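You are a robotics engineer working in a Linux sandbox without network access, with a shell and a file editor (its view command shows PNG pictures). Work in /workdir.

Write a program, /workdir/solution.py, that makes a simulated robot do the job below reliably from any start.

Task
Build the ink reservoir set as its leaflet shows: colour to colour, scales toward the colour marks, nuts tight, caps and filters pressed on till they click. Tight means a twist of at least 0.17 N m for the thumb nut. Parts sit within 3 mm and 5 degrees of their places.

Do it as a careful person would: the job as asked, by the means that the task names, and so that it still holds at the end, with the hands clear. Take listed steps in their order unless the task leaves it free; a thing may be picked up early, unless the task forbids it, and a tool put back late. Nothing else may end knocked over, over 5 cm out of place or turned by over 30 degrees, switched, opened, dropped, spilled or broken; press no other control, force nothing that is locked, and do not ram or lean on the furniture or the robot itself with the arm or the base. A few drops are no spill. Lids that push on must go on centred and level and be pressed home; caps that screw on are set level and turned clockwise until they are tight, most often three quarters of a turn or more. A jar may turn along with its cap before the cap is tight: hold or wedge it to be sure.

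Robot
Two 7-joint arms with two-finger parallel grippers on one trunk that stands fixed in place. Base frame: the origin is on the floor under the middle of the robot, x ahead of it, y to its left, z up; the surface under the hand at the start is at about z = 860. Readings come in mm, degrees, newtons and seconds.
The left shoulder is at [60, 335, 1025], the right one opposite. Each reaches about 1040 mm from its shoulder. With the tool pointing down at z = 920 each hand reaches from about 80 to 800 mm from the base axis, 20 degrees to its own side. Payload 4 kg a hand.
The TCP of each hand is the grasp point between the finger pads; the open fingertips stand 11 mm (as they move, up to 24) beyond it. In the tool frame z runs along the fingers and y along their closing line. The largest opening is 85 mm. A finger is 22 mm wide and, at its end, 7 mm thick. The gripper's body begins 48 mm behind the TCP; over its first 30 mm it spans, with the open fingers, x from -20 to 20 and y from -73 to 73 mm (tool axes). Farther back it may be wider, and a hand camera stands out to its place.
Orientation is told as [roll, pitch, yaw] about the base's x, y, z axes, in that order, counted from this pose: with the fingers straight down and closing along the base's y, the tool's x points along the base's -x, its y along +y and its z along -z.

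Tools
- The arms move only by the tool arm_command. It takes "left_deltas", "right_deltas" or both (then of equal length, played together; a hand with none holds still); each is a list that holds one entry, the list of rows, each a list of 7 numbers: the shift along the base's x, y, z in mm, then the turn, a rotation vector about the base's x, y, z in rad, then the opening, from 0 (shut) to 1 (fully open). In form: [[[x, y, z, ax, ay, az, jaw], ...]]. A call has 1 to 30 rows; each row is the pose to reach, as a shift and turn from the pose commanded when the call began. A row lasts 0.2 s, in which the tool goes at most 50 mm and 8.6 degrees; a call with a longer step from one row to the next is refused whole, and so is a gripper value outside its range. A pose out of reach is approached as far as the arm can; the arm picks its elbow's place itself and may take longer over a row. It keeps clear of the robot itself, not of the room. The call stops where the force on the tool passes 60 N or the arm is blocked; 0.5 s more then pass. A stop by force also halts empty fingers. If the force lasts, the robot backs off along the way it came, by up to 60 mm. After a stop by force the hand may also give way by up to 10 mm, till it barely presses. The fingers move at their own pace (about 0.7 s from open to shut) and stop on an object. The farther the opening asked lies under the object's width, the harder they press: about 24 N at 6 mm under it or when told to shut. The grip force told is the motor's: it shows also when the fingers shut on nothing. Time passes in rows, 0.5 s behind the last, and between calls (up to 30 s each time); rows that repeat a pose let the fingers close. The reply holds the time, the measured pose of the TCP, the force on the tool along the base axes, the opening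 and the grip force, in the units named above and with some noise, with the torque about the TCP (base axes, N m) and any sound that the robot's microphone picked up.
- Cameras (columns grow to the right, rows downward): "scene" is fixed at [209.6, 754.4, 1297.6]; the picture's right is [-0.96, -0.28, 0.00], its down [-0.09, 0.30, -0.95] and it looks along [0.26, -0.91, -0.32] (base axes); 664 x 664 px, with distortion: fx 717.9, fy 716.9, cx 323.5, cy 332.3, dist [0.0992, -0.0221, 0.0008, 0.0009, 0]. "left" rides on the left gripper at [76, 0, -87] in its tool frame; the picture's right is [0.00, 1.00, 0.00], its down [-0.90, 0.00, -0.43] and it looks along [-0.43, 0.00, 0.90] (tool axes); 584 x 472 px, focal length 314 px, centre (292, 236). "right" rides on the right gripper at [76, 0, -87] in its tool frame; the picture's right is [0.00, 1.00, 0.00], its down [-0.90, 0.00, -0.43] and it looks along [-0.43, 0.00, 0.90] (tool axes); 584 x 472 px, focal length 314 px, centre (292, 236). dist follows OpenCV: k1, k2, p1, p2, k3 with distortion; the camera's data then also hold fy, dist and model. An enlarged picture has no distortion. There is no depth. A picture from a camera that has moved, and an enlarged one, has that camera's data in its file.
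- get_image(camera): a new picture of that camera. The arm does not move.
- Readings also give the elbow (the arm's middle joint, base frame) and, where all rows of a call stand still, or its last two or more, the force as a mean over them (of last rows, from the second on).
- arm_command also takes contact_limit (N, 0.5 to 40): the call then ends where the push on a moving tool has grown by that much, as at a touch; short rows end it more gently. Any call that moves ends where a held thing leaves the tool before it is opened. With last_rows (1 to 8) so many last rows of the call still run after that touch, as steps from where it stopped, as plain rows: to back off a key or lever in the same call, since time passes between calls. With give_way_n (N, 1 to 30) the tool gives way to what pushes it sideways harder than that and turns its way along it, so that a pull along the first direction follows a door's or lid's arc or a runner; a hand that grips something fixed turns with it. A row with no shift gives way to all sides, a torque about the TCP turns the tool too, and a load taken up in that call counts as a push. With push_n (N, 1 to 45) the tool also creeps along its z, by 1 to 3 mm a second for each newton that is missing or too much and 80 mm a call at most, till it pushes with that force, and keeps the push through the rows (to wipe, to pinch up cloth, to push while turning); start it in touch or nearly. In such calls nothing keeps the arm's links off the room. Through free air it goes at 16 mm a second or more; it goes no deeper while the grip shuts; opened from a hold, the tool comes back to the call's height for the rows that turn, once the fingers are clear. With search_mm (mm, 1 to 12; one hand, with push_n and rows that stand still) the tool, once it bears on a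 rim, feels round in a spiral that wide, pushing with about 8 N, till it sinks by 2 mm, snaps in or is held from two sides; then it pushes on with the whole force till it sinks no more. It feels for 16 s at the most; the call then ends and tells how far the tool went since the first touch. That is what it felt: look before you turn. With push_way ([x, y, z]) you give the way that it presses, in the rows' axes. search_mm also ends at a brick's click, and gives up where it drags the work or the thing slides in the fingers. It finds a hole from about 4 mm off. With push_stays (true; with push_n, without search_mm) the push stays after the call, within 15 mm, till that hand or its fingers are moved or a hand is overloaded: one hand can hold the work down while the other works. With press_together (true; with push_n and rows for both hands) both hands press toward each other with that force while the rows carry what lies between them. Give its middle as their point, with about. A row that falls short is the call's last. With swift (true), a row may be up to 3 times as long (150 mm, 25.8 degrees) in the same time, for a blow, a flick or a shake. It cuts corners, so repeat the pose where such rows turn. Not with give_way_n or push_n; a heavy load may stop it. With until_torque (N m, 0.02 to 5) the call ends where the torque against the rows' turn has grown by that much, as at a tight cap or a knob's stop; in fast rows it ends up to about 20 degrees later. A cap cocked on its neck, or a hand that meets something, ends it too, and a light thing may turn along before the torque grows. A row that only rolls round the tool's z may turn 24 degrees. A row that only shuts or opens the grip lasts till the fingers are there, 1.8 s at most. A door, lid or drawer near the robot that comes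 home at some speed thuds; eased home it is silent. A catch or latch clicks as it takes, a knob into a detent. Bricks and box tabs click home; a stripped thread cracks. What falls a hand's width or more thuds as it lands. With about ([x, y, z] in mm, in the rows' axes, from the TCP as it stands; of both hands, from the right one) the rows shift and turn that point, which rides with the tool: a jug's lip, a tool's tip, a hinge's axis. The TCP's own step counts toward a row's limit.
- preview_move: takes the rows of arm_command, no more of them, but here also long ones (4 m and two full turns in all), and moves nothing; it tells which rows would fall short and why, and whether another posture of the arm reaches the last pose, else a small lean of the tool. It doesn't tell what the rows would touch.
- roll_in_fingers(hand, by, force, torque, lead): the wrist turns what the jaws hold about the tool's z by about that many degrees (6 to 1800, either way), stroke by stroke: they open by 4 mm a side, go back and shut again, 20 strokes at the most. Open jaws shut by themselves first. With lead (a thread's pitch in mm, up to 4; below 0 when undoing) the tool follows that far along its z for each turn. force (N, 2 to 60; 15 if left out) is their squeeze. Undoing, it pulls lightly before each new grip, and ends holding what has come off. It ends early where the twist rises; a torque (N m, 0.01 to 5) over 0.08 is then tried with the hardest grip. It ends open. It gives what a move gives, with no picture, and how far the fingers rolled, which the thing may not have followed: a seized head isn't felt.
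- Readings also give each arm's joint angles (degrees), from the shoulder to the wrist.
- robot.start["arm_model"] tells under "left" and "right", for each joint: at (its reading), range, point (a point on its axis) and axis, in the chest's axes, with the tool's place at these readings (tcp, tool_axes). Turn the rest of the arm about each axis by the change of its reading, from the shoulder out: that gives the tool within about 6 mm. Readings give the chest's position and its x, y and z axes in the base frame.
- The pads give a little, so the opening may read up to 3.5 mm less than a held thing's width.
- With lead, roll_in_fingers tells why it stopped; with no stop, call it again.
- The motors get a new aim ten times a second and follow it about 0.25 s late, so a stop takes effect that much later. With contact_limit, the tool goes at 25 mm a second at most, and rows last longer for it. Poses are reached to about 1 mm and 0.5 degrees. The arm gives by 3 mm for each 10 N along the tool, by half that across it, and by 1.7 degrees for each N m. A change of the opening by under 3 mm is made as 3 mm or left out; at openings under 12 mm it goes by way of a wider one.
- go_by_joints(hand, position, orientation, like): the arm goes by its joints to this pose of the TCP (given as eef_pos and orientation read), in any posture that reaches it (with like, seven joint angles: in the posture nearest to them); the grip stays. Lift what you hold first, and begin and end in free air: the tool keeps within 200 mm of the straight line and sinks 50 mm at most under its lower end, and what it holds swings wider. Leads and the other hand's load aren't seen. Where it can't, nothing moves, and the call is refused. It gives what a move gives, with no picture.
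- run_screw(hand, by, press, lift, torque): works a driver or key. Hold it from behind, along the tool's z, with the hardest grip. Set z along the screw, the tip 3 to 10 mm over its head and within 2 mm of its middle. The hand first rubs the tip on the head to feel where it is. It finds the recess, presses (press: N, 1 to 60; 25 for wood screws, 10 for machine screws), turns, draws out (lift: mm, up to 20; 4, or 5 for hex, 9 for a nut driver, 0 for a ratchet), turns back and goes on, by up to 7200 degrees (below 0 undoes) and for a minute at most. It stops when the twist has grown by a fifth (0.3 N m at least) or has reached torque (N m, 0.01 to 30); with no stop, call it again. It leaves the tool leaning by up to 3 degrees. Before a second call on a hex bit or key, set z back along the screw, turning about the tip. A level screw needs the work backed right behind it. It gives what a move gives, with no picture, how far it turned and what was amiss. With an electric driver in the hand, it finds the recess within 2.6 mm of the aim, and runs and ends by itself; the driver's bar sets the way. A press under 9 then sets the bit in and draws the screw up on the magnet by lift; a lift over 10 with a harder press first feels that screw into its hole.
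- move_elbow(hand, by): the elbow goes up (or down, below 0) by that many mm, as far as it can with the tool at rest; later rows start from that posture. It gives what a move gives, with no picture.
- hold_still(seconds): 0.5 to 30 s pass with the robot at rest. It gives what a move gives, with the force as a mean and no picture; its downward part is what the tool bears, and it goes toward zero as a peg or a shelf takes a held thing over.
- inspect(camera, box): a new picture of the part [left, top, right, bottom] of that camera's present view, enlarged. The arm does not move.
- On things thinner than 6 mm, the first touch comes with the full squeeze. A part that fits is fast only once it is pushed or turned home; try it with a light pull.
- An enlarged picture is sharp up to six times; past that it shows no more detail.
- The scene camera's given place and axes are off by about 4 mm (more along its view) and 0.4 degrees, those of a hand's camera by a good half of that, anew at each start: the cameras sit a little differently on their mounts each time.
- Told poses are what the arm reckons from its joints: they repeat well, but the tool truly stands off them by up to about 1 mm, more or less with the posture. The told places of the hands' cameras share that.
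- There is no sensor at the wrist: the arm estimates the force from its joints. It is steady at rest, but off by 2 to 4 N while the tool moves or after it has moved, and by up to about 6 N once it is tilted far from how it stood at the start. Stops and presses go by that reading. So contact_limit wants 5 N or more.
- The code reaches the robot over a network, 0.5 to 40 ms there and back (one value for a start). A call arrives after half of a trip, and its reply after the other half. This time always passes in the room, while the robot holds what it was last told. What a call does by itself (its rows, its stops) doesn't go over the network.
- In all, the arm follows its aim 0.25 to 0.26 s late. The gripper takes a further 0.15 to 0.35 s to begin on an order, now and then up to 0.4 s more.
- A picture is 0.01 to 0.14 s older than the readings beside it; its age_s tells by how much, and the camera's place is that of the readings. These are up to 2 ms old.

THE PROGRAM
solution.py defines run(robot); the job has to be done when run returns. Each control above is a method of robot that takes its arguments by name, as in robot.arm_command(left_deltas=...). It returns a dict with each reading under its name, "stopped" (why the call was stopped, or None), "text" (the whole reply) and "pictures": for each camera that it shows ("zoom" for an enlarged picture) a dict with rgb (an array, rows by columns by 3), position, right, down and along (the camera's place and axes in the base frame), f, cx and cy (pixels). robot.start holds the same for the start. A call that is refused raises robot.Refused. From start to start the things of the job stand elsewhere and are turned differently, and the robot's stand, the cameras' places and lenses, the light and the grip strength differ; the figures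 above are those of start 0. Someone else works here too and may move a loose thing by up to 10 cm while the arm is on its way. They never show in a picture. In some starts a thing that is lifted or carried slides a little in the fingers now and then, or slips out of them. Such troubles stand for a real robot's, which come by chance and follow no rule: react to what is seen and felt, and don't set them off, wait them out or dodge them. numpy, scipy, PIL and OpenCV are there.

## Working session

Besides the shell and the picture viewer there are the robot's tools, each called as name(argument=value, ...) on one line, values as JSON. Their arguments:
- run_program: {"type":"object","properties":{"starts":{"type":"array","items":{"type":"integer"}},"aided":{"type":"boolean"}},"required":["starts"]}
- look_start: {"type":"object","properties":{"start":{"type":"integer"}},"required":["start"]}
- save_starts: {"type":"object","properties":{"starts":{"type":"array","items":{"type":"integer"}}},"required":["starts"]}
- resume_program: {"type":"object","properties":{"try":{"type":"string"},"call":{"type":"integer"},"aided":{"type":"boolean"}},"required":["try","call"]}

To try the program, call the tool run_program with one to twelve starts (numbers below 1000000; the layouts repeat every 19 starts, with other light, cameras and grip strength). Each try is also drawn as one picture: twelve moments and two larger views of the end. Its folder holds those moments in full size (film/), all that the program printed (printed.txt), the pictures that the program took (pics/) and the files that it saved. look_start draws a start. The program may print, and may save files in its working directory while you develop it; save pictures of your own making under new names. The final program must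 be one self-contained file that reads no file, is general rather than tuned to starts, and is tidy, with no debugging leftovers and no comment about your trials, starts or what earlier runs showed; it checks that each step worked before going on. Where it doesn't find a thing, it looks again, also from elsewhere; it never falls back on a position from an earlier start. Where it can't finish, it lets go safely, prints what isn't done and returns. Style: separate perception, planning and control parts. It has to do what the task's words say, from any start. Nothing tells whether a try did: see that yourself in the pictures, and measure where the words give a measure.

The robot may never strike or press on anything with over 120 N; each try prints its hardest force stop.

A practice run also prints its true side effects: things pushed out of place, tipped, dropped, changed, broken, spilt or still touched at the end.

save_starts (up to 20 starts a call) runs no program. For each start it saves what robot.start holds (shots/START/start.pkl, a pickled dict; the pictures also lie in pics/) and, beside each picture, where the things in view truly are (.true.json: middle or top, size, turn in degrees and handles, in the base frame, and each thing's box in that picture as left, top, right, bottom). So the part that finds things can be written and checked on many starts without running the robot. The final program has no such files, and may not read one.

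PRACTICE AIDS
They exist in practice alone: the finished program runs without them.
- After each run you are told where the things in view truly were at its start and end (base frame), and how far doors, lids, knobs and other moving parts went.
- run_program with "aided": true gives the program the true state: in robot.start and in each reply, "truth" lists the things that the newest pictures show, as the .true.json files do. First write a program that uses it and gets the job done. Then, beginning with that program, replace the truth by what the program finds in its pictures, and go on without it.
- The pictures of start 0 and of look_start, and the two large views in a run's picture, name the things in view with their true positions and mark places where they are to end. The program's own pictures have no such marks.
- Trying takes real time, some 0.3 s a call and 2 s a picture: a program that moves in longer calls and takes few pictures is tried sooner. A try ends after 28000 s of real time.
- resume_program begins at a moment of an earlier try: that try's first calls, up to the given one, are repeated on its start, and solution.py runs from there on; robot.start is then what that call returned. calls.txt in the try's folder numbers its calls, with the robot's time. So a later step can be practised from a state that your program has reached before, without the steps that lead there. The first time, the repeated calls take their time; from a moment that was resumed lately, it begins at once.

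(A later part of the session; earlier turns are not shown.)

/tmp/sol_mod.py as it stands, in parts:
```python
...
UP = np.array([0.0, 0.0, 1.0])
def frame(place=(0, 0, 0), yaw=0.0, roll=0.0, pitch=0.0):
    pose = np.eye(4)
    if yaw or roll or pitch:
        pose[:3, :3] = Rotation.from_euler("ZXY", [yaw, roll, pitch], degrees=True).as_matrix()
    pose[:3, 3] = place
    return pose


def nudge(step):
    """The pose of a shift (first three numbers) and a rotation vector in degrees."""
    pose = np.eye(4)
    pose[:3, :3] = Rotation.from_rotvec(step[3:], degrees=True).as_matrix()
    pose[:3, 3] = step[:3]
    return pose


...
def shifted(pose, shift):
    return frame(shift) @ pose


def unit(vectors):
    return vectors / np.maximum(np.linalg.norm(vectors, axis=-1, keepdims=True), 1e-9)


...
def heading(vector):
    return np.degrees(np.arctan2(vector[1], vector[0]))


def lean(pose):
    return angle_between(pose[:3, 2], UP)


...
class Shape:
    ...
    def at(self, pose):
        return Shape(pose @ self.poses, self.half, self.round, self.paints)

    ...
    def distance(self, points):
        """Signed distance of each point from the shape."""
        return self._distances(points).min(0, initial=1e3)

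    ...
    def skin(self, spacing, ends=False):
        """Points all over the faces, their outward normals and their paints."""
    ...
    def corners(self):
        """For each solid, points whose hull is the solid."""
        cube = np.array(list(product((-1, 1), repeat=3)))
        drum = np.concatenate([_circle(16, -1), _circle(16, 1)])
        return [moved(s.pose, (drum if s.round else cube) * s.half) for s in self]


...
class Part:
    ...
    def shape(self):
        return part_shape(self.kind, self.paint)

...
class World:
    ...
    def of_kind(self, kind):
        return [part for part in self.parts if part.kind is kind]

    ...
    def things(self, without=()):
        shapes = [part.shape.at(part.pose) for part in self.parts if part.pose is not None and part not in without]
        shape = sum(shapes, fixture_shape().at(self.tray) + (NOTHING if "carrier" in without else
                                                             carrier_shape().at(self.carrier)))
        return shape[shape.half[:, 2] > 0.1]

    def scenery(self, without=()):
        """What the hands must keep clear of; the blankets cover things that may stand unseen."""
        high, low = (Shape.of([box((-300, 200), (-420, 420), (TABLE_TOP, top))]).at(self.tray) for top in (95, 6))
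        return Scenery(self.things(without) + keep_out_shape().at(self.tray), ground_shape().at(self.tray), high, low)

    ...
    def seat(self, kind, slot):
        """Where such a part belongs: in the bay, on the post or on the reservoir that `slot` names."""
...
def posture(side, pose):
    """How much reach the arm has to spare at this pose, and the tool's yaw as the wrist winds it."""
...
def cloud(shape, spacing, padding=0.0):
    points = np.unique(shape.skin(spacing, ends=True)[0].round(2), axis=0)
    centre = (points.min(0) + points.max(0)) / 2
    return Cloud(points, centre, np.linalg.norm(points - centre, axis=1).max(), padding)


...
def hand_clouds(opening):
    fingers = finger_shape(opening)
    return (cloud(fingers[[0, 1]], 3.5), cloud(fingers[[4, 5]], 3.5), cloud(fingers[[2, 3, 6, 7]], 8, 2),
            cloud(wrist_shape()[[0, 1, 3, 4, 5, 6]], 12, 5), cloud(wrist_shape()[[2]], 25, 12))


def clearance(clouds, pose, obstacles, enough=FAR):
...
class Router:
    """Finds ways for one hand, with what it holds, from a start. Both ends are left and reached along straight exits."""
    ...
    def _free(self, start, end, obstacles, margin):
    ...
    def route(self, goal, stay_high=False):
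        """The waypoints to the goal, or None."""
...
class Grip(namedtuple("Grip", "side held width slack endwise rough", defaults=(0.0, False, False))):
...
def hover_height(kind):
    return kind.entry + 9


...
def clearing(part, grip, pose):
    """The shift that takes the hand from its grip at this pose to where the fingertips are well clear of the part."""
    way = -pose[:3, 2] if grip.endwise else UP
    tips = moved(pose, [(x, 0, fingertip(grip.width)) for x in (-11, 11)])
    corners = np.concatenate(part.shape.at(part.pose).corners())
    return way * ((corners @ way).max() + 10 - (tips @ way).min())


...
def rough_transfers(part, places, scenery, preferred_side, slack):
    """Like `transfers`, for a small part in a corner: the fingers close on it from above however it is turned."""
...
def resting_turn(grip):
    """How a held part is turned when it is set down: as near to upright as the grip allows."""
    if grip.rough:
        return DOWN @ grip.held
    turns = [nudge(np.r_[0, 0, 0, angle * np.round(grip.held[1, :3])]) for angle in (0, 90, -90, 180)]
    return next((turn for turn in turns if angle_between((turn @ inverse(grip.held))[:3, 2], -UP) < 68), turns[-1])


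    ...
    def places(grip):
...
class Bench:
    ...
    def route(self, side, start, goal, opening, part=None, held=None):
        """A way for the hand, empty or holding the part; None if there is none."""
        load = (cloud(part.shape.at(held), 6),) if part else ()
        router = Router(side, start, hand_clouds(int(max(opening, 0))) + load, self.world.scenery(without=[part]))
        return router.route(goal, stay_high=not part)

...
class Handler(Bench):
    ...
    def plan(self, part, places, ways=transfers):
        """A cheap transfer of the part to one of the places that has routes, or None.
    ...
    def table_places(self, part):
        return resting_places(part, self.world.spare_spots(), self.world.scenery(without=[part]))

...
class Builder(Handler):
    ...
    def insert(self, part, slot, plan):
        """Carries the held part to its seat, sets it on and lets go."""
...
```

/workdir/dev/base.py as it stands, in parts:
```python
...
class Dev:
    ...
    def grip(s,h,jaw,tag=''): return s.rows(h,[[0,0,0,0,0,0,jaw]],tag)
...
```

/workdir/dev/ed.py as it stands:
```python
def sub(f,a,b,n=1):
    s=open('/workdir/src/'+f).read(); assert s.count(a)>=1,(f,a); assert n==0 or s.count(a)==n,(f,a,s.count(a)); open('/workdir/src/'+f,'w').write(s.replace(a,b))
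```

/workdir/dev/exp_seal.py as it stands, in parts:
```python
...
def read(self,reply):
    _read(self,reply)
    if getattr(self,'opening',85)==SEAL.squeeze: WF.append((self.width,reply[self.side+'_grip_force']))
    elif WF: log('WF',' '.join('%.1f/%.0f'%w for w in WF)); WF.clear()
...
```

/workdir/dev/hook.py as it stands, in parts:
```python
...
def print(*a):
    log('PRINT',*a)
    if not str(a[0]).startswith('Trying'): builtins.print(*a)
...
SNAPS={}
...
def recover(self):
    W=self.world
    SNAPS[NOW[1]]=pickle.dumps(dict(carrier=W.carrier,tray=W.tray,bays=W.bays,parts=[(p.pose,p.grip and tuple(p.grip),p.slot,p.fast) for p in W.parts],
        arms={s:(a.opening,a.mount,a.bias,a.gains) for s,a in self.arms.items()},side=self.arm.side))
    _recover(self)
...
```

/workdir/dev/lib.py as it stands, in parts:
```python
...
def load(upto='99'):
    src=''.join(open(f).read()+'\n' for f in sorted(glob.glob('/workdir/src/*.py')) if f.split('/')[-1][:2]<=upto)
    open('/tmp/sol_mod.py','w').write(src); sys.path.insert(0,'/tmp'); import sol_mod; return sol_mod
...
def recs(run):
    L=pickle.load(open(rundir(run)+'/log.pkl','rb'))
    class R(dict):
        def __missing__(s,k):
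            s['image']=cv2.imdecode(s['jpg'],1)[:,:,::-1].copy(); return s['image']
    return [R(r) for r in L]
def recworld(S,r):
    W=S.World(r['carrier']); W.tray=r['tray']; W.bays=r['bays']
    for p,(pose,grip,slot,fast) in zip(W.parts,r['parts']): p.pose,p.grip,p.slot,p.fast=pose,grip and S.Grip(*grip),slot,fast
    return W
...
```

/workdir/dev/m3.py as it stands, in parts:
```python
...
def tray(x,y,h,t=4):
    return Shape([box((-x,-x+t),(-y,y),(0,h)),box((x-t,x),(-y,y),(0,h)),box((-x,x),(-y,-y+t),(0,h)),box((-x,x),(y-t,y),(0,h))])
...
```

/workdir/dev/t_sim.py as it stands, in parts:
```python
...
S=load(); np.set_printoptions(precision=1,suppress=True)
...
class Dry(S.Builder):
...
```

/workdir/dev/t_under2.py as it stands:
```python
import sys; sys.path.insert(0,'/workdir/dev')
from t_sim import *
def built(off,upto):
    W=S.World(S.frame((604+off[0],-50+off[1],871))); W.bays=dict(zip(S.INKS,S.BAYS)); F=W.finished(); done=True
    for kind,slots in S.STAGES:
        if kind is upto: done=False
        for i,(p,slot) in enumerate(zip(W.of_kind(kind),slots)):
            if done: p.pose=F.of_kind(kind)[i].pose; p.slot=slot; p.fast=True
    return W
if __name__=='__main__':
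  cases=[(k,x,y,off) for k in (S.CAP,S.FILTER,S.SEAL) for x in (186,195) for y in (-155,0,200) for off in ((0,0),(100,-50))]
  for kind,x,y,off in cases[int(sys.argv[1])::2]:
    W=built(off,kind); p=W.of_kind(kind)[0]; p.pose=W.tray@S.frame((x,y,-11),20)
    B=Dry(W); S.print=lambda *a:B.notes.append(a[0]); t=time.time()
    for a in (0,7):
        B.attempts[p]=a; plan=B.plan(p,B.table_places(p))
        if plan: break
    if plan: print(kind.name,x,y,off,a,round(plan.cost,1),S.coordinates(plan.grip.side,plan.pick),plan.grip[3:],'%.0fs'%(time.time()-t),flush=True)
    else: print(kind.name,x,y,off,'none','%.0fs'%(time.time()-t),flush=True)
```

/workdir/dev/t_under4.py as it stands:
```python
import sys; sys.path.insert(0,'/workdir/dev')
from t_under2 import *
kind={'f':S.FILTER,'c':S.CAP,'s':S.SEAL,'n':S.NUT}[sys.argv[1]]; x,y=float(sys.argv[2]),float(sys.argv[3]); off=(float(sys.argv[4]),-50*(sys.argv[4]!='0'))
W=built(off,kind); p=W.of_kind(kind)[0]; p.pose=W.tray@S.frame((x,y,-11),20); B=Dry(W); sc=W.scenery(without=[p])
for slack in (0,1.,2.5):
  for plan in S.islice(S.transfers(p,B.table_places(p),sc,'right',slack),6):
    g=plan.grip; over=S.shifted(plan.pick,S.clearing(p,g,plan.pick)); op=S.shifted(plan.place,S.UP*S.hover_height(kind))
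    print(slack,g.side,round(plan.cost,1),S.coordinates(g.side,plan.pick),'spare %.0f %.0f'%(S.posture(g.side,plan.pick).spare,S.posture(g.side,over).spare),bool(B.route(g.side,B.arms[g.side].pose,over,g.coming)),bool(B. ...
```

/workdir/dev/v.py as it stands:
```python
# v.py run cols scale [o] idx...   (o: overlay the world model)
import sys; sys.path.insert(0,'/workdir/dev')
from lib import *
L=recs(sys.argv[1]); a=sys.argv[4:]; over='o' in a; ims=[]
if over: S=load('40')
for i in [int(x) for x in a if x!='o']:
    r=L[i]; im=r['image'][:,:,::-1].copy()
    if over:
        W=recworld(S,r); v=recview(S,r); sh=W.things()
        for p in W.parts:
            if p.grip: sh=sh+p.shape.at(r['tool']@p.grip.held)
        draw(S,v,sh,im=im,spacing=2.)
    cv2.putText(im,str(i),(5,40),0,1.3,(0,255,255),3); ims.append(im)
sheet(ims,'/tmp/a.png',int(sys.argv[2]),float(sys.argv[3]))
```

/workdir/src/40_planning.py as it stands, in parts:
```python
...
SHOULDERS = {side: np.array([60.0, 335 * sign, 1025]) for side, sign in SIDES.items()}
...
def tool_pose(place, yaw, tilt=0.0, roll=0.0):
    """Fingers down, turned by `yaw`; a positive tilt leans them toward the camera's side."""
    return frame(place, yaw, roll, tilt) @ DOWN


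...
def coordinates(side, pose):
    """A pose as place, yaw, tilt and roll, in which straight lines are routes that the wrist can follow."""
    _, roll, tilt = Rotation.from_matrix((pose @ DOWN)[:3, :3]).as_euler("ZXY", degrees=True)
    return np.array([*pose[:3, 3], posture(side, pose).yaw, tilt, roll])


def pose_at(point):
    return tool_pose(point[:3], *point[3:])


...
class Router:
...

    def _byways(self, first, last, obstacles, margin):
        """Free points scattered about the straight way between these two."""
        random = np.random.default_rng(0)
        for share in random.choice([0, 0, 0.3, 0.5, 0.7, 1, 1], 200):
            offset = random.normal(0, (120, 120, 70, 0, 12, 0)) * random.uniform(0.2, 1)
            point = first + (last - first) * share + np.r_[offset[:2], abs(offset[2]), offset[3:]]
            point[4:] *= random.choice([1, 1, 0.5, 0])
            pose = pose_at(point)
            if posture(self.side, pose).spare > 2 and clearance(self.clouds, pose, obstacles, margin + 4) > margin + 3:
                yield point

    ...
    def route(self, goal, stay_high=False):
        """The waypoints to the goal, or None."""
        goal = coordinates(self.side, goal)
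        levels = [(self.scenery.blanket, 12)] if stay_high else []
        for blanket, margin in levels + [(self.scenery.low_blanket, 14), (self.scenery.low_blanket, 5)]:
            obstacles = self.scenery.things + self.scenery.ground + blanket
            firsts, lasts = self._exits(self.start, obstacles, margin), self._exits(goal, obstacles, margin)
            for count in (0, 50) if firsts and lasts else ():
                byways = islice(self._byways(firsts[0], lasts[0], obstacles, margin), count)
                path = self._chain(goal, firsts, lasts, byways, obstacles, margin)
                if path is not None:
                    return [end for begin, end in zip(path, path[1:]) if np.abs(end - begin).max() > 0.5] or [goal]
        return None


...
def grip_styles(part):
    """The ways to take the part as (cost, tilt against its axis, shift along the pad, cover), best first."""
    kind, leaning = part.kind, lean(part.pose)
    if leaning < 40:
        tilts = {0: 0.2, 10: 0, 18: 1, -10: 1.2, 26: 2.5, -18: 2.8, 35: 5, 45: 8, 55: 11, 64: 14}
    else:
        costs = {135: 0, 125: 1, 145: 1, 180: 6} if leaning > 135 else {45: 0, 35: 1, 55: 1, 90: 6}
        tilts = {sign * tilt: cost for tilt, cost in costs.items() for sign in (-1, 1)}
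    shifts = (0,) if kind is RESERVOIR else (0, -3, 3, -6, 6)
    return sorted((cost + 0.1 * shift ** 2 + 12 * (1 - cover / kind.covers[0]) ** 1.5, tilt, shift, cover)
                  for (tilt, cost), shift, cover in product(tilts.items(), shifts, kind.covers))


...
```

```bash
cd /workdir && python - <<'E'
import sys; sys.path.insert(0,'dev')
from ed import sub
sub('40_planning.py','35: 5, 45: 8, 55: 11, 64: 14}','35: 5, 45: 8, 50: 10, 56: 12, 64: 14}')
E
cat > dev/t_gutter.py <<'E'
import sys; sys.path.insert(0,'/workdir/dev')
from t_under2 import *
rng=np.random.default_rng(int(sys.argv[1]))
for n in range(int(sys.argv[2])):
    kind=(S.FILTER,S.CAP,S.FILTER,S.NUT)[rng.integers(4)]; off=((0,0),(0,0),(0,0),(50,-50))[rng.integers(4)]
    W=built(off,kind); p=W.of_kind(kind)[0]
    if kind is S.FILTER:
        for q,slot in list(zip(W.of_kind(kind),S.INKS))[1:rng.integers(1,5)]: q.pose=W.seat(kind,slot); q.slot=slot
    while True:
        turn=S.frame(yaw=rng.uniform(0,360),pitch=rng.choice([0,180,76 if kind is S.FILTER else 90],p=[.15,.15,.7]))
        x=rng.choice([rng.uniform(42,60),rng.uniform(-62,-42)],p=[.6,.4]); y=rng.uniform(-110,110)
        pose=turn@S.frame(-S.UP*kind.size[2]/2); foot=np.concatenate(p.shape.at(pose).corners())[:,2].min()
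        p.pose=W.tray@S.frame((x,y,-5-foot))@pose
        if W.things(without=[p]).distance(p.shape.at(p.pose).skin(3,ends=True)[0]).min()>-.3: break
    B=Dry(W); t=time.time(); res='NONE'
    for a,ways in S.product((0,4,7),(S.transfers,S.rough_transfers)):
        B.attempts[p]=a; plan=B.plan(p,B.table_places(p),ways)
        if plan: res='%d %s w%.0f %s'%(a,ways.__name__[:5],plan.grip.width,S.coordinates(plan.grip.side,plan.pick)[3:].round()); break
    print(kind.name,off,'%.0f %.0f'%(x,y),'lean %.0f way %.0f'%(S.lean(p.pose),S.heading(p.pose[:3,2])),res,'%.0fs'%(time.time()-t),flush=True)
E
(timeout 500 python dev/t_gutter.py 1 20 > /tmp/u0 &  timeout 500 python dev/t_gutter.py 2 20 > /tmp/u1; wait); cat /tmp/u0 /tmp/u1
```

```text
filler cap (0, 0) 50 -65 lean 90 way -76 0 rough w18 [-180.    0.    0.] 5s
vent filter (0, 0) -59 40 lean 76 way -177 0 trans w18 [-177.   31.    0.] 1s
thumb nut (50, -50) -60 79 lean 90 way 69 0 rough w16 [-15.   0.   0.] 9s
thumb nut (50, -50) 50 38 lean 90 way 174 NONE 29s
thumb nut (0, 0) -57 -63 lean 90 way -62 0 rough w15 [-150.   18.    0.] 8s
thumb nut (50, -50) -57 44 lean 180 way 88 0 trans w24 [ 10. -35.   0.] 9s
thumb nut (50, -50) 50 -65 lean 90 way -98 0 rough w17 [-180.    0.    0.] 6s
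vent filter (0, 0) -52 -45 lean 180 way 176 0 rough w18 [0. 0. 0.] 31s
thumb nut (50, -50) -57 23 lean 90 way 6 0 trans w24 [6. 0. 0.] 6s
vent filter (50, -50) -54 23 lean 180 way 46 0 trans w18 [ 2. -0.  0.] 19s
vent filter (0, 0) -51 -103 lean 76 way -13 0 rough w18 [-195.   18.    0.] 7s
thumb nut (0, 0) 53 41 lean 90 way -93 0 rough w15 [-180.    0.    0.] 8s
vent filter (0, 0) 46 85 lean 0 way 0 4 rough w18 [15.  7.  0.] 123s
filler cap (0, 0) -60 56 lean 90 way 8 0 trans w21 [ 8.  0. -0.] 4s
filler cap (50, -50) 52 17 lean 90 way 100 0 rough w17 [0. 0. 0.] 12s
filler cap (0, 0) -56 54 lean 90 way -153 0 trans w21 [207.  45.  -0.] 7s
thumb nut (50, -50) 51 61 lean 90 way 178 NONE 16s
vent filter (50, -50) 54 -13 lean 76 way -67 4 rough w24 [0. 0. 0.] 48s
vent filter (0, 0) -55 69 lean 76 way -12 0 trans w18 [-12. -14.  -0.] 2s
filler cap (0, 0) 49 -44 lean 90 way 172 0 rough w23 [-180.    0.    0.] 6s
thumb nut (0, 0) -50 -69 lean 90 way 107 0 rough w15 [-165.   18.    0.] 7s
thumb nut (0, 0) 52 37 lean 90 way 99 0 rough w18 [-180.    0.    0.] 10s
thumb nut (0, 0) -56 -6 lean 90 way -176 0 trans w24 [-176.   45.   -0.] 7s
vent filter (0, 0) 53 86 lean 76 way 146 0 rough w23 [180.   0.   0.] 6s
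vent filter (0, 0) -53 74 lean 0 way 0 0 trans w18 [-180.   18.    0.] 3s
filler cap (0, 0) -62 -88 lean 90 way 65 0 rough w17 [-195.   18.    0.] 6s
filler cap (0, 0) -57 12 lean 90 way -138 0 trans w21 [222.  45.  -0.] 7s
vent filter (0, 0) -56 102 lean 76 way 159 0 trans w18 [-201.   31.   -0.] 1s
filler cap (0, 0) 56 -10 lean 90 way 75 0 rough w19 [-180.    0.    0.] 6s
vent filter (0, 0) -61 25 lean 76 way -35 0 rough w23 [0. 0. 0.] 12s
thumb nut (0, 0) -53 71 lean 90 way 92 0 rough w15 [ 0. -7.  0.] 10s
thumb nut (0, 0) -50 -100 lean 90 way -75 0 rough w14 [15. -7.  0.] 8s
filler cap (50, -50) 54 -8 lean 90 way 1 0 rough w21 [-180.    7.    0.] 45s
vent filter (50, -50) -51 46 lean 180 way 87 0 rough w18 [0. 0. 0.] 29s
vent filter (0, 0) 51 91 lean 180 way -17 0 rough w18 [195.   0.   0.] 41s
vent filter (0, 0) -57 -58 lean 76 way -76 0 rough w23 [0. 0. 0.] 7s
thumb nut (0, 0) 50 -73 lean 90 way 88 0 rough w15 [-180.    0.    0.] 5s
vent filter (0, 0) 53 -75 lean 76 way 79 0 rough w23 [-180.    0.    0.] 5s
vent filter (0, 0) -58 -70 lean 180 way 21 0 trans w18 [-3.  0.  0.] 18s
filler cap (0, 0) -55 -99 lean 90 way 116 0 rough w22 [ 0. -7.  0.] 6s
```

```bash
cd /workdir && cat dev/mk.sh; python -c "
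import pickle
for r in ('49','42'): print(sorted(pickle.load(open('runs/035_start%s/snaps.pkl'%r,'rb')))[:28])"; sed -n '1,3p;842,846p' runs/035_start49/calls.txt | cut -c1-150
```

```text
#!/bin/bash
# usage: mk.sh [hook]
cd /workdir
python3 - "$@" <<'PY'
import sys,glob
src='\n\n'.join(open(f).read().strip('\n')+'\n' for f in sorted(glob.glob('src/*.py')))
if len(sys.argv)>3:
    import pickle; src+='\nRESUME=%r\n'%pickle.load(open('runs/%03d_start%s/snaps.pkl'%(int(sys.argv[2].split('.')[0]),sys.argv[2].split('.')[1]),'rb'))[int(sys.argv[3])]
if len(sys.argv)>1: src+='\n\n'+open('dev/'+sys.argv[1]+'.py').read()
open('solution.py','w').write(src); compile(src,'solution.py','exec')
PY
[108, 136, 168, 198, 206, 235, 266, 296, 328, 360, 388, 536, 681, 712, 743, 770, 802, 843, 854, 898, 926, 969, 977, 982, 986, 992, 996, 1001]
[92, 119, 149, 179, 209, 243, 278, 308, 339, 375, 510, 654, 685, 717, 724, 754, 891, 954, 1108, 1170, 1261, 1349, 1442, 1541, 1688, 1749, 1845, 1999]
1 0.1 s get_image
2 1.8 s get_image
3 6.8 s go_by_joints
842 1284.8 s arm_command
843 1284.8 s inspect
844 1290.6 s arm_command
845 1293.0 s arm_command
846 1297.8 s arm_command
```

```bash
cd /workdir && dev/mk.sh hook 35.49 854
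```

```text
(no output)
```

resume_program(try="035_start49", call=854)

```text
start 49: the program ran to its end; ended at 2347 s after 216 calls; force stops 0; side effects: none; picture: runs/036_start49/film.png
truly, at the start (base frame, mm): port seal middle [643.0, -239.0, 871.0], turned -52.0 degrees; black reservoir middle [518.0, -127.0, 910.0], turned -107.0 degrees; port seal middle [687.0, 29.0, 865.0], turned -39.0 degrees; blue reservoir middle [498.0, 148.0, 910.0], turned 2.0 degrees; port seal middle [688.0, -83.0, 865.0], turned 51.0 degrees; pink reservoir middle [616.0, 215.0, 910.0], turned -88.0 degrees; port seal middle [542.0, 159.0, 871.0], turned 66.0 degrees; yellow reservoir middle [692.0, 119.0, 904.0], turned -180.0 degrees; strap bar middle [461.0, -50.0, 878.0], turned -90.0 degrees; thumb nut middle [650.0, -291.0, 873.0], turned 92.0 degrees; thumb nut middle [510.0, -215.0, 873.0], turned 151.0 degrees; black filler cap middle [455.0, -326.0, 873.0], turned -123.0 degrees; blue filler cap middle [505.0, 78.0, 873.0], turned 142.0 degrees; pink filler cap middle [585.0, -215.0, 873.0], turned 68.0 degrees; yellow filler cap middle [404.0, -265.0, 867.0], turned -18.0 degrees; black vent filter middle [451.0, -278.0, 876.0], turned 175.0 degrees
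truly, at the end (base frame, mm): port seal middle [604.0, -75.0, 876.0], turned -126.0 degrees; black reservoir middle [604.0, 25.0, 915.0], turned -90.0 degrees; port seal middle [604.0, -125.0, 876.0], turned -139.0 degrees; blue reservoir middle [605.0, -25.0, 915.0], turned -90.0 degrees; port seal middle [604.0, -25.0, 876.0], turned 137.0 degrees; pink reservoir middle [605.0, -75.0, 915.0], turned -90.0 degrees; yellow reservoir middle [605.0, -125.0, 915.0], turned -90.0 degrees; strap bar middle [609.0, -49.0, 947.0], turned -90.0 degrees; thumb nut middle [608.0, 66.0, 958.0], turned 62.0 degrees; thumb nut middle [608.0, -166.0, 958.0], turned 120.0 degrees; black filler cap middle [587.0, 25.0, 950.0], turned 11.0 degrees; blue filler cap middle [588.0, -25.0, 950.0], turned 141.0 degrees; pink filler cap middle [588.0, -75.0, 950.0], turned 28.0 degrees; yellow filler cap middle [588.0, -125.0, 950.0], turned -19.0 degrees; black vent filter middle [656.0, -15.0, 875.0], turned 51.0 degrees; blue vent filter middle [625.0, -25.0, 962.0], turned 55.0 degrees
Giving up: a vent filter will not go to its place.
Not done: 1 x vent filter.
```

```bash
cd /workdir; cut -c1-190 runs/036_start49/log.txt | grep -v fit_held | head -70
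```

```text
   0    0  > advance vent filter
   0    0    plan blue vent filter -> T0.8 right held[-1.4, -0.0, 32.2]^10.0 pick[396, -340, 892, -180, 10, 0] place[619, -26, 983, -180, 10, 0]  
   6 1317    check blue vent filter -> True [400.3, -339.4, 860.0]^0.0 n1  #0 
  11 1324    feel [396.1, -339.4, 891.9] [-0.0, -0.0, -1.0] 10 -> -0.2 at[396.3, -340.5, 891.7]^9.9 w27.3 F2.2 T0.07 
  21 1333    align blue vent filter blue -> [-0.0, 1.1, 0.0]^0.0  
  25 1338    feel [0.0, 0.0, 983.7] [-0.0, -0.0, -1.0] 10 -> 1.2 at[619.1, -25.1, 985.0]^10.4 w18.1 F2.8 T0.1 
  26 1340      TXT heard: snap
  26 1340    push 17 2 None -> None at[619.6, -24.5, 983.6]^11.0 w18.1 F16.7 T0.13 (3.1s)
  31 1345    see_seated blue vent filter -> S0.85 [623.4, -24.5, 951.6]^0.1  #7 
  31 1345  > advance vent filter [black,pink,yellow]
  31 1345    plan pink vent filter -> T0.7 right held[-1.4, 0.0, 32.2]^10.0 pick[563, -338, 898, -270, 10, 0] place[618, -76, 984, -180, 10, 0]  
  37 1352    check pink vent filter -> True [563.5, -340.6, 866.0]^0.0 n1  #8 
  42 1358    feel [563.5, -336.4, 897.9] [-0.0, -0.0, -1.0] 10 -> -0.7 at[562.6, -336.4, 897.2]^9.6 w25.9 F1.5 T0.2 
  52 1368    align pink vent filter pink -> [1.0, 0.8, 0.0]^0.0  
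  56 1373    feel [0.0, 0.0, 982.8] [-0.0, -0.0, -1.0] 10 -> 1.0 at[619.5, -75.3, 983.9]^9.8 w17.6 F4.2 T0.11 
  57 1376      TXT heard: snap
  57 1376    push 17 2 None -> None at[620.2, -74.8, 982.3]^10.3 w17.6 F17.7 T0.08 
  62 1380    see_seated pink vent filter -> S0.86 [623.5, -74.8, 951.7]^0.1  #15 
  62 1380  > advance vent filter [black,yellow]
  62 1380    plan yellow vent filter -> T0.9 right held[-1.4, -0.0, 32.2]^10.0 pick[399, -34, 892, -180, 10, 0] place[626, -129, 984, -60, 10, 0]  
  68 1386    check yellow vent filter -> True [402.7, -34.2, 860.0]^0.0 n1  #16 
  73 1392    feel [398.5, -34.2, 891.9] [-0.0, -0.0, -1.0] 10 -> 0.4 at[398.4, -34.8, 892.3]^9.9 w25.9 F1.1 T0.09 
  83 1402    align yellow vent filter yellow -> [0.2, 1.0, -0.0]^0.0  
  87 1407    feel [0.0, 0.0, 982.2] [-0.0, -0.0, -1.0] 10 -> 3.6 at[625.2, -128.4, 985.8]^8.0 w17.6 F5.3 T0.0 
  88 1409      TXT heard: snap
  88 1409    push 17 2 None -> None at[625.9, -128.3, 984.6]^8.0 w17.6 F16.3 T0.02 (3.4s)
  93 1414    see_seated yellow vent filter -> S0.87 [624.0, -125.1, 952.4]^0.0  #23 
  93 1414  > advance vent filter [black]
  93 1414    > free black vent filter
  93 1414      > set_aside black vent filter
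  93 1414        plan black vent filter -> None  (3.4s)
  93 1414        plan black vent filter -> None  (30.8s)
  97 1445      check black vent filter -> True [662.8, -20.5, 876.1]^85.2 n1  #24 
  99 1445      identify [685.6, 42.1, 866.9] -> None  #26 
 100 1445      identify [735.1, 39.6, 866.9] -> None  #27 
 101 1445      identify [764.3, 48.0, 866.9] -> None  #28 
 102 1445      identify [765.1, -116.1, 866.9] -> None  #29 
 102 1445  PRINT Trying again: there is no way to take the black vent filter.
 102 1445  > advance vent filter [black]
 102 1445    > seek black vent filter
 106 1457      identify [653.4, -12.2, 872.9] -> None black vent filter [663.4, -20.9, 875.2]^86.2  #31 
 106 1457    > free black vent filter
 106 1457      > set_aside black vent filter
 106 1457        plan black vent filter -> None  (3.9s)
 106 1457        plan black vent filter -> None  (50.4s)
 109 1490      check black vent filter -> True [663.1, -20.6, 875.0]^83.2 n2  #32 (3.0s)
 110 1490  PRINT Trying again: there is no way to take the black vent filter.
 110 1490  > advance vent filter [black]
 110 1490    > free black vent filter
 110 1490      > set_aside black vent filter
 110 1490        plan black vent filter -> None  (5.0s)
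 110 1490        plan black vent filter -> None  (91.8s)
 114 1529      check black vent filter -> True [662.9, -20.7, 874.5]^83.4 n3  #34 (3.5s)
 115 1529  PRINT Trying again: there is no way to take the black vent filter.
 115 1529  > advance vent filter [black]
 115 1529    > free black vent filter
 115 1529      > set_aside black vent filter
 115 1529        plan black vent filter -> None  (4.1s)
 115 1529        plan black vent filter -> None  (86.0s)
 119 1566      check black vent filter -> True [663.1, -20.9, 875.3]^87.5 n3  #36 
 120 1566  PRINT Trying again: there is no way to take the black vent filter.
 120 1566  > advance vent filter [black]
 120 1566    > free black vent filter
 120 1566      > set_aside black vent filter
 120 1566        plan black vent filter -> None  (4.0s)
 120 1566        plan black vent filter -> None  (66.9s)
 124 1603      check black vent filter -> True [662.9, -20.9, 875.4]^88.0 n3  #38 
 125 1603  PRINT Trying again: there is no way to take the black vent filter.
 125 1603  > advance vent filter [black]
 125 1603    > free black vent filter
```

```bash
cd /workdir && cat > dev/t_r.py <<'E'
import sys; sys.path.insert(0,'/workdir/dev')
from t_under2 import *
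L=recs('36.49'); W=recworld(S,L[33]); p=[q for q in W.of_kind(S.FILTER) if q.paint=='black'][0]; B=Dry(W); sc=W.scenery(without=[p])
print(p.middle-W.tray[:3,3],p.pose[:3,2])
bp=S.best_place; n=[0,0]
def spy(part,grip,places,scenery,slack=0.):
    r=bp(part,grip,places,scenery,slack); n[0]+=1
    if n[0]<4: print('place',r and r[0],len(list(places(grip))),S.lean(S.resting_turn(grip)),flush=True)
    if n[0]>6: raise KeyboardInterrupt
    return r
S.best_place=spy
for slack in (0,1,2.5):
  n[0]=0; t=time.time()
  try:
    for plan in S.islice(S.rough_transfers(p,B.table_places(p),sc,'right',slack),4):
        g=plan.grip; over=S.shifted(plan.pick,S.clearing(p,g,plan.pick)); op=S.shifted(plan.place,S.UP*S.hover_height(p.kind))
        print(slack,g.side,round(plan.cost,1),g.width,S.coordinates(g.side,plan.pick),bool(B.route(g.side,B.arms[g.side].pose,over,g.coming)),bool(B.route(g.side,plan.pick,op,g.width,p,g.held)),flush=True)
  except KeyboardInterrupt: pass
  print(slack,time.time()-t)
E
python dev/t_r.py; python dev/v.py 36.49 3 0.8 o 32 34 36
```

```text
[51.9 35.2  5.3] [-0.8  0.6  0.1]
place 0.0 16 83.19596759353055
0 right 13.9 23.705520864826227 [ 661.3  -13.6  896.3 -180.     0.     0. ] True False
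place 0.0 16 83.19596759353055
0 right 14.5 23.705520864826227 [ 661.3  -13.6  899.3 -180.     0.     0. ] True False
place 0.0 16 83.19596759353055
0 right 16.9 23.705520864826227 [661.3 -13.6 896.3   0.    0.    0. ] True False
0 right 17.5 23.705520864826227 [661.3 -13.6 899.3   0.    0.    0. ] True False
0 32.05331039428711
place 0.0 16 83.19596759353055
1 right 12.2 23.705520864826227 [ 661.3  -13.6  896.3 -180.     0.     0. ] True False
place 0.0 16 83.19596759353055
1 left 13.7 23.705520864826227 [661.3 -13.6 896.3 180.    0.    0. ] True False
place 0.0 16 83.19596759353055
1 right 13.9 23.705520864826227 [ 661.3  -13.6  899.3 -180.     0.     0. ] True False
1 right 15.2 23.705520864826227 [661.3 -13.6 896.3   0.    0.    0. ] True False
1 30.096728563308716
place 0.0 16 83.19596759353055
2.5 right 11.0 23.705520864826227 [ 661.3  -13.6  896.3 -180.     0.     0. ] True False
place 0.0 16 83.19596759353055
2.5 left 12.5 23.705520864826227 [661.3 -13.6 896.3 180.    0.    0. ] True False
place 0.0 16 83.19596759353055
2.5 right 13.3 23.705520864826227 [ 661.3  -13.6  899.3 -180.     0.     0. ] True False
2.5 right 14.0 23.705520864826227 [661.3 -13.6 896.3   0.    0.    0. ] True False
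2.5 35.716052532196045
```

View /tmp/a.png

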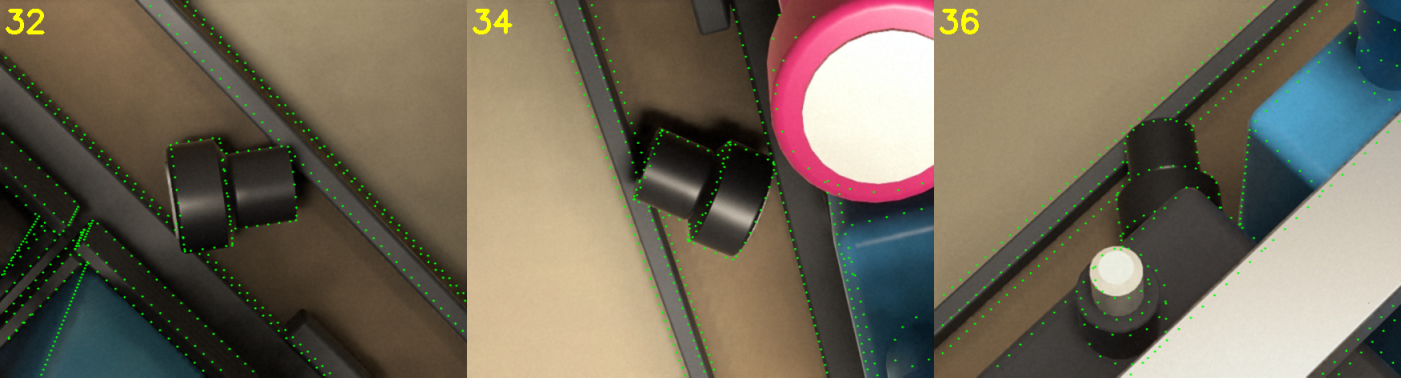

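```bash
cd /workdir && cat > dev/t_r2.py <<'E'
import sys; sys.path.insert(0,'/workdir/dev')
from t_under2 import *
L=recs('36.49'); W=recworld(S,L[33]); p=[q for q in W.of_kind(S.FILTER) if q.paint=='black'][0]; B=Dry(W); sc=W.scenery(without=[p])
plan=next(S.rough_transfers(p,B.table_places(p),sc,'right',0)); g=plan.grip; op=S.shifted(plan.place,S.UP*S.hover_height(p.kind))
ch=S.Router._chain
def spy(self,goal,firsts,lasts,byways,obstacles,margin):
    byways=list(byways); r=ch(self,goal,firsts,lasts,byways,obstacles,margin)
    print(margin,'firsts',np.array(firsts),'lasts',lasts[0],len(byways),'reach',sum(any(self._free(f,b,obstacles,margin) for f in firsts) for b in byways),r); return r
S.Router._chain=spy
B.route(g.side,plan.pick,op,g.width,p,g.held)
for z in range(0,130,10):
    q=S.shifted(plan.pick,S.UP*z); print(z,round(S.posture('right',q).spare),[round(S.clearance([c],q,sc.things)) for c in S.hand_clouds(int(g.width))+(S.cloud(p.shape.at(g.held),6),)])
E
python dev/t_r2.py
```

```text
5 firsts [[ 661.3  -13.6  928.3 -180.     0.     0. ]
 [ 661.3  -13.6  960.3 -180.     0.     0. ]] lasts [ 357.4   36.3  912.7 -240.2    0.    -0. ] 0 reach 0 None
5 firsts [[ 661.3  -13.6  928.3 -180.     0.     0. ]
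 [ 661.3  -13.6  960.3 -180.     0.     0. ]] lasts [ 357.4   36.3  912.7 -240.2    0.    -0. ] 50 reach 1 None
0 22 [2, 2, 7, 2, 53, 1]
10 19 [12, 12, 7, 4, 60, 8]
20 16 [17, 17, 7, 4, 60, 10]
30 13 [20, 20, 7, 7, 60, 12]
40 10 [20, 20, 7, 14, 60, 12]
50 7 [20, 18, 7, 24, 60, 12]
60 4 [20, 18, 8, 32, 60, 12]
70 0 [20, 18, 14, 36, 60, 13]
80 -3 [23, 18, 20, 40, 60, 13]
90 -7 [26, 18, 28, 44, 60, 12]
100 -11 [26, 18, 36, 47, 60, 13]
110 -14 [28, 21, 46, 51, 60, 18]
120 -18 [34, 28, 55, 55, 60, 25]
```

```bash
cd /workdir && python - <<'E'
import sys; sys.path.insert(0,'dev')
from ed import sub
sub('40_planning.py','''    def _byways(self, first, last, obstacles, margin):
        """Free points scattered about the straight way between these two."""
        random = np.random.default_rng(0)
        for share in random.choice([0, 0, 0.3, 0.5, 0.7, 1, 1], 200):
            offset = random.normal(0, (120, 120, 70, 0, 12, 0)) * random.uniform(0.2, 1)
            point = first + (last - first) * share + np.r_[offset[:2], abs(offset[2]), offset[3:]]
            point[4:] *= random.choice([1, 1, 0.5, 0])
            pose = pose_at(point)
''','''    def _scatter(self, first, last):
        """Points over these two with the wrist drawn toward the shoulder, then some all about the way between."""
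        for end, rise, angle in product((first, last), (50, 90, 130), (8, 18)):
            axis = unit(np.cross(UP, SHOULDERS[self.side] - end[:3]))
            yield coordinates(self.side, nudge(np.r_[end[:3] + UP * rise, angle * axis]) @ tool_pose(0, *end[3:]))
        random = np.random.default_rng(0)
        for share in random.choice([0, 0, 0.3, 0.5, 0.7, 1, 1], 200):
            offset = random.normal(0, (120, 120, 70, 0, 12, 0)) * random.uniform(0.2, 1)
            point = first + (last - first) * share + np.r_[offset[:2], abs(offset[2]), offset[3:]]
            point[4:] *= random.choice([1, 1, 0.5, 0])
            yield point

    def _byways(self, first, last, obstacles, margin):
        """Free points by which the hand may get from the one to the other."""
        for point in self._scatter(first, last):
            pose = pose_at(point)
''')
sub('40_planning.py','for count in (0, 50) if','for count in (0, 60) if')
E
python dev/t_r2.py | head -12; (python dev/t_under4.py f 186 -155 0 > /tmp/u0 &  python dev/t_r.py > /tmp/u1; wait); cat /tmp/u0 | head -8; echo; cat /tmp/u1 | head -8
```

```text
5 firsts [[ 661.3  -13.6  928.3 -180.     0.     0. ]
 [ 661.3  -13.6  960.3 -180.     0.     0. ]] lasts [ 357.4   36.3  912.7 -240.2    0.    -0. ] 0 reach 0 None
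5 firsts [[ 661.3  -13.6  928.3 -180.     0.     0. ]
 [ 661.3  -13.6  960.3 -180.     0.     0. ]] lasts [ 357.4   36.3  912.7 -240.2    0.    -0. ] 60 reach 7 [[ 661.3  -13.6  896.3 -180.     0.     0. ]
 [ 661.3  -13.6  928.3 -180.     0.     0. ]
 [ 661.3  -13.6 1018.3 -179.8    7.1   -3.8]
 [ 357.4   36.3  944.7 -240.2    0.    -0. ]
 [ 357.4   36.3  904.7 -240.2    0.    -0. ]]
0 22 [2, 2, 7, 2, 53, 1]
10 19 [12, 12, 7, 4, 60, 8]
20 16 [17, 17, 7, 4, 60, 10]
30 13 [20, 20, 7, 7, 60, 12]
2.5 right 16.9 [ 772.2 -209.8  884.1 -165.    56.     0. ] spare -3 -3 True False
2.5 right 17.1 [ 770.5 -210.2  884.6 -165.    56.     0. ] spare -3 -4 True False
2.5 right 18.2 [ 772.2 -209.8  887.1 -165.    56.     0. ] spare -3 -3 True False
2.5 right 18.8 [ 770.5 -210.2  886.6 -165.    56.     0. ] spare -3 -3 True False
2.5 right 20.0 [ 773.8 -209.3  886.6 -165.    56.     0. ] spare -3 -3 True False
2.5 right 20.1 [ 768.9 -210.6  884.1 -165.    56.     0. ] spare -4 -4 True False

[51.9 35.2  5.3] [-0.8  0.6  0.1]
place 0.0 16 83.19596759353055
0 right 13.9 23.705520864826227 [ 661.3  -13.6  896.3 -180.     0.     0. ] True True
place 0.0 16 83.19596759353055
0 right 14.5 23.705520864826227 [ 661.3  -13.6  899.3 -180.     0.     0. ] True True
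place 0.0 16 83.19596759353055
0 right 16.9 23.705520864826227 [661.3 -13.6 896.3   0.    0.    0. ] True False
0 right 17.5 23.705520864826227 [661.3 -13.6 899.3   0.    0.    0. ] True True
```

```bash
cd /workdir && python - <<'E'
f='/workdir/dev/hook.py'; s=open(f).read()
s=s.replace("    W=self.world\n    SNAPS","    W=self.world\n    if time.time()-T0>(600 if 'RESUME' in globals() else 2700): raise RuntimeError('dev time limit')\n    SNAPS")
open(f,'w').write(s)
E
grep -c "dev time limit" dev/hook.py; dev/mk.sh hook 35.49 854
```

```text
1
```

resume_program(try="035_start49", call=854)

```text
start 49: the program ran to its end; ended at 1584 s after 194 calls; force stops 0; side effects: none; picture: runs/037_start49/film.png
truly, at the start (base frame, mm): port seal middle [643.0, -239.0, 871.0], turned -52.0 degrees; black reservoir middle [518.0, -127.0, 910.0], turned -107.0 degrees; port seal middle [687.0, 29.0, 865.0], turned -39.0 degrees; blue reservoir middle [498.0, 148.0, 910.0], turned 2.0 degrees; port seal middle [688.0, -83.0, 865.0], turned 51.0 degrees; pink reservoir middle [616.0, 215.0, 910.0], turned -88.0 degrees; port seal middle [542.0, 159.0, 871.0], turned 66.0 degrees; yellow reservoir middle [692.0, 119.0, 904.0], turned -180.0 degrees; strap bar middle [461.0, -50.0, 878.0], turned -90.0 degrees; thumb nut middle [650.0, -291.0, 873.0], turned 92.0 degrees; thumb nut middle [510.0, -215.0, 873.0], turned 151.0 degrees; black filler cap middle [455.0, -326.0, 873.0], turned -123.0 degrees; blue filler cap middle [505.0, 78.0, 873.0], turned 142.0 degrees; pink filler cap middle [585.0, -215.0, 873.0], turned 68.0 degrees; yellow filler cap middle [404.0, -265.0, 867.0], turned -18.0 degrees; black vent filter middle [451.0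, -278.0, 876.0], turned 175.0 degrees
truly, at the end (base frame, mm): black reservoir middle [604.0, 25.0, 915.0], turned -90.0 degrees; blue reservoir middle [604.0, -25.0, 915.0], turned -90.0 degrees; pink reservoir middle [604.0, -75.0, 915.0], turned -90.0 degrees; yellow reservoir middle [605.0, -125.0, 915.0], turned -90.0 degrees; strap bar middle [609.0, -49.0, 947.0], turned -90.0 degrees; thumb nut middle [608.0, 66.0, 958.0], turned 62.0 degrees; thumb nut middle [608.0, -166.0, 958.0], turned 120.0 degrees; black filler cap middle [588.0, 25.0, 950.0], turned 11.0 degrees; blue filler cap middle [588.0, -25.0, 950.0], turned 141.0 degrees; pink filler cap middle [588.0, -75.0, 950.0], turned 28.0 degrees; yellow filler cap middle [588.0, -125.0, 950.0], turned -19.0 degrees; black vent filter middle [624.0, 25.0, 962.0], turned -117.0 degrees; blue vent filter middle [624.0, -25.0, 962.0], turned 54.0 degrees; pink vent filter middle [624.0, -75.0, 962.0], turned -14.0 degrees; yellow vent filter middle [625.0, -125.0, 962.0], turned -139.0 degrees; teal t-shirt middle [558.0, 380.0, 882.0], its own corners (two of the hem, then the upper outer ends) [[507.0, 357.0, 863.0], [562.0, 386.0, 862.0], [590.0, 318.0, 861.0], [514.0, 495.0, 861.0]], the middle of its top edge [603.0, 415.0, 862.0], 22% lying open
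```

```bash
cd /workdir; sed -n '/advance vent filter \[black\]/,$p' runs/037_start49/log.txt | cut -c1-170 | head -50; dev/mk.sh hook 35.42 754
```

```text
  90 1405  > advance vent filter [black]
  90 1405    > free black vent filter
  90 1405      > set_aside black vent filter
  90 1405        plan black vent filter -> None  
  90 1405        plan black vent filter -> T14.3 right held[2.0, 6.7, 24.1]^84.2 pick[661, -13, 900, -180, 0, 0] place[355, 35, 892, -270, 0, 0]  (12.1s)
  97 1426        check black vent filter -> True [659.1, -20.0, 869.7]^70.2 n1  #24 
  98 1426  > advance vent filter [black]
  98 1426    > free black vent filter
  98 1426      > set_aside black vent filter
  98 1426        plan black vent filter -> None  
  98 1426        plan black vent filter -> None  (3.9s)
 105 1445      check black vent filter -> True [662.9, -20.4, 874.0]^82.0 n2  #26 (3.7s)
 106 1445  PRINT Trying again: there is no way to take the black vent filter.
 106 1445  > advance vent filter [black]
 106 1445    > free black vent filter
 106 1445      > set_aside black vent filter
 106 1445        plan black vent filter -> None  
 106 1445        plan black vent filter -> T16.8 right held[1.9, 6.8, 21.5]^82.0 pick[661, -14, 896, -180, 0, 0] place[357, 36, 889, -240, 0, 0]  (10.3s)
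 113 1470        check black vent filter -> True [662.9, -20.5, 873.9]^82.0 n2  #28 
 118 1478        feel [661.0, -13.7, 895.4] [-0.0, -0.0, -1.0] 10 -> -0.3 at[661.5, -12.7, 895.1]^0.3 w31.6 F1.0 T0.13 
 120 1479        > put_down black vent filter T16.8 right held[1.9, 6.8, 21.5]^82.0 pick[661, -14, 896, -180, 0, 0] place[357, 36, 889, -240, 0, 0]
 125 1490          feel [0.0, 0.0, 888.2] [-0.0, -0.0, -1.0] 6 -> 0.5 at[357.6, 36.3, 888.7]^0.1 w18.4 F1.4 T0.14 
 129 1493          check black vent filter -> True [361.1, 31.6, 866.9]^75.4 n1  #30 
 129 1493  > advance vent filter [black]
 129 1493    > free black vent filter
 129 1493      > set_aside black vent filter
 129 1493        plan black vent filter -> T1.0 right held[8.7, -0.0, 30.0]^45.0 pick[356, 54, 888, -258, 30, 0] place[311, -62, 887, -240, -45, 0]  
 135 1502        check black vent filter -> True [360.8, 31.6, 866.7]^74.7 n2  #31 
 140 1510        feel [356.3, 53.5, 888.4] [-0.0, -0.0, -1.0] 10 -> 0.2 at[356.3, 53.5, 888.6]^29.9 w27.5 F2.1 T0.04 
 143 1512        fit_held black vent filter -> S0.72 [8.6, 0.2, 29.9]^45.0  w18.1 #33 
 143 1512        > put_down black vent filter T1.0 right held[8.7, -0.0, 30.0]^45.0 pick[356, 54, 888, -258, 30, 0] place[311, -62, 887, -240, -45, 0]
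 145 1514          fit_held black vent filter -> S0.63 [10.3, 0.2, 27.1]^45.0  w18.1 #34 
 148 1523          fit_held black vent filter -> S0.71 [10.2, -0.3, 27.0]^45.0  w18.1 #35 
 150 1524          fit_held black vent filter -> S0.74 [10.0, 0.1, 26.8]^45.0  w18.1 #36 
 154 1529          feel [0.0, 0.0, 885.8] [-0.0, -0.0, -1.0] 6 -> 2.0 at[347.4, 51.4, 887.8]^45.4 w18.1 F6.1 T0.21 
 159 1533          check black vent filter -> True [356.1, 35.5, 860.0]^0.0 n1  #37 
 159 1533  > advance vent filter [black]
 159 1533    plan black vent filter -> T0.3 right held[-1.4, 0.0, 32.2]^10.0 pick[353, 38, 892, -225, 10, 0] place[619, 27, 984, -209, 10, 0]  
 166 1546    check black vent filter -> True [354.7, 38.2, 860.9]^1.2 n2  #38 
 171 1554    feel [352.3, 41.3, 892.8] [-0.0, -0.0, -1.0] 10 -> 0.0 at[352.4, 41.4, 892.9]^9.4 w26.5 F2.4 T0.07 
 174 1556    fit_held black vent filter -> S0.68 [-1.5, 0.3, 32.2]^10.0  w18.1 #40 
 176 1557    fit_held black vent filter -> S0.74 [-1.5, -0.1, 32.0]^10.0  w18.1 #41 
 178 1560    fit_held black vent filter -> S0.71 [-1.4, -0.3, 31.4]^10.0  w18.1 #42 
 180 1562    fit_held black vent filter -> S0.78 [-1.5, -0.3, 31.7]^10.0  w18.1 #43 
 181 1562    align black vent filter black -> [0.3, 0.6, -0.0]^0.0  
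 185 1566    feel [0.0, 0.0, 982.8] [-0.0, -0.0, -1.0] 10 -> 2.9 at[618.6, 27.6, 985.7]^10.0 w18.1 F6.0 T0.03 
 186 1569      TXT heard: snap
 186 1569    push 17 2 None -> None at[619.2, 27.5, 984.4]^10.4 w18.1 F16.2 T0.11 (3.2s)
 191 1573    see_seated black vent filter -> S0.88 [623.1, 25.9, 951.9]^0.0  #45 
 194 1584  END real 234 s
```

resume_program(try="035_start42", call=754)

```text
start 42: the program ran to its end; ended at 1189 s after 0 calls; force stops 0; side effects: none; picture: runs/038_start42/film.png
truly, at the start (base frame, mm): port seal middle [688.0, 230.0, 865.0], turned 102.0 degrees; black reservoir middle [591.0, 140.0, 910.0], turned 18.0 degrees; port seal middle [441.0, -320.0, 871.0], turned 11.0 degrees; blue reservoir middle [466.0, 138.0, 910.0], turned -144.0 degrees; port seal middle [689.0, -136.0, 865.0], turned -17.0 degrees; pink reservoir middle [616.0, 215.0, 910.0], turned -88.0 degrees; port seal middle [402.0, -95.0, 865.0], turned -129.0 degrees; yellow reservoir middle [506.0, 215.0, 910.0], turned -84.0 degrees; strap bar middle [461.0, -50.0, 878.0], turned -90.0 degrees; thumb nut middle [528.0, -71.0, 873.0], turned 49.0 degrees; thumb nut middle [606.0, -347.0, 873.0], turned -111.0 degrees; black filler cap middle [548.0, -273.0, 873.0], turned 76.0 degrees; blue filler cap middle [639.0, -207.0, 873.0], turned 47.0 degrees; pink filler cap middle [699.0, -177.0, 867.0], turned -112.0 degrees; yellow filler cap middle [527.0, -187.0, 873.0], turned 83.0 degrees; black vent filter middle [497.0, -264.0, 876.0], turned 77.0 degrees
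truly, at the end (base frame, mm): black reservoir middle [605.0, 26.0, 915.0], turned -91.0 degrees; blue reservoir middle [605.0, -24.0, 915.0], turned -90.0 degrees; pink reservoir middle [604.0, -75.0, 915.0], turned -90.0 degrees; port seal middle [604.0, 25.0, 876.0], turned -40.0 degrees; yellow reservoir middle [605.0, -124.0, 915.0], turned -90.0 degrees; strap bar middle [609.0, -49.0, 947.0], turned -90.0 degrees; thumb nut middle [608.0, -166.0, 958.0], turned -115.0 degrees; thumb nut middle [608.0, 66.0, 958.0], turned -48.0 degrees; black filler cap middle [588.0, 26.0, 950.0], turned 75.0 degrees; blue filler cap middle [588.0, -24.0, 950.0], turned -44.0 degrees; pink filler cap middle [790.0, -205.0, 867.0], turned -112.0 degrees; yellow filler cap middle [588.0, -124.0, 950.0], turned 83.0 degrees; black vent filter middle [497.0, -264.0, 876.0], turned 77.0 degrees; blue vent filter middle [405.0, -151.0, 870.0], turned -18.0 degrees; pink vent filter middle [407.0, -45.0, 870.0], turned 131.0 degrees; yellow vent filter middle [403.0, -347.0, 870.0], turned 82.0 degrees
CRASH Traceback (most recent call last):
  File "solution.py", line 2523, in run
    try: _run(Spy(robot))
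         ~~~~^^^^^^^^^^^^
  File "solution.py", line 2426, in run
    builder.build()
    ~~~~~~~~~~~~~^^
  File "solution.py", line 2196, in build
    self.recover()
    ~~~~~~~~~~~~^^
  File "solution.py", line 2510, in recover
    if time.time()-T0>(600 if 'RESUME' in globals() else 2700): raise RuntimeError('dev time limit')
                                                                ^^^^^^^^^^^^^^^^^^^^^^^^^^^^^^^^^^^^
RuntimeError: dev time limit
```

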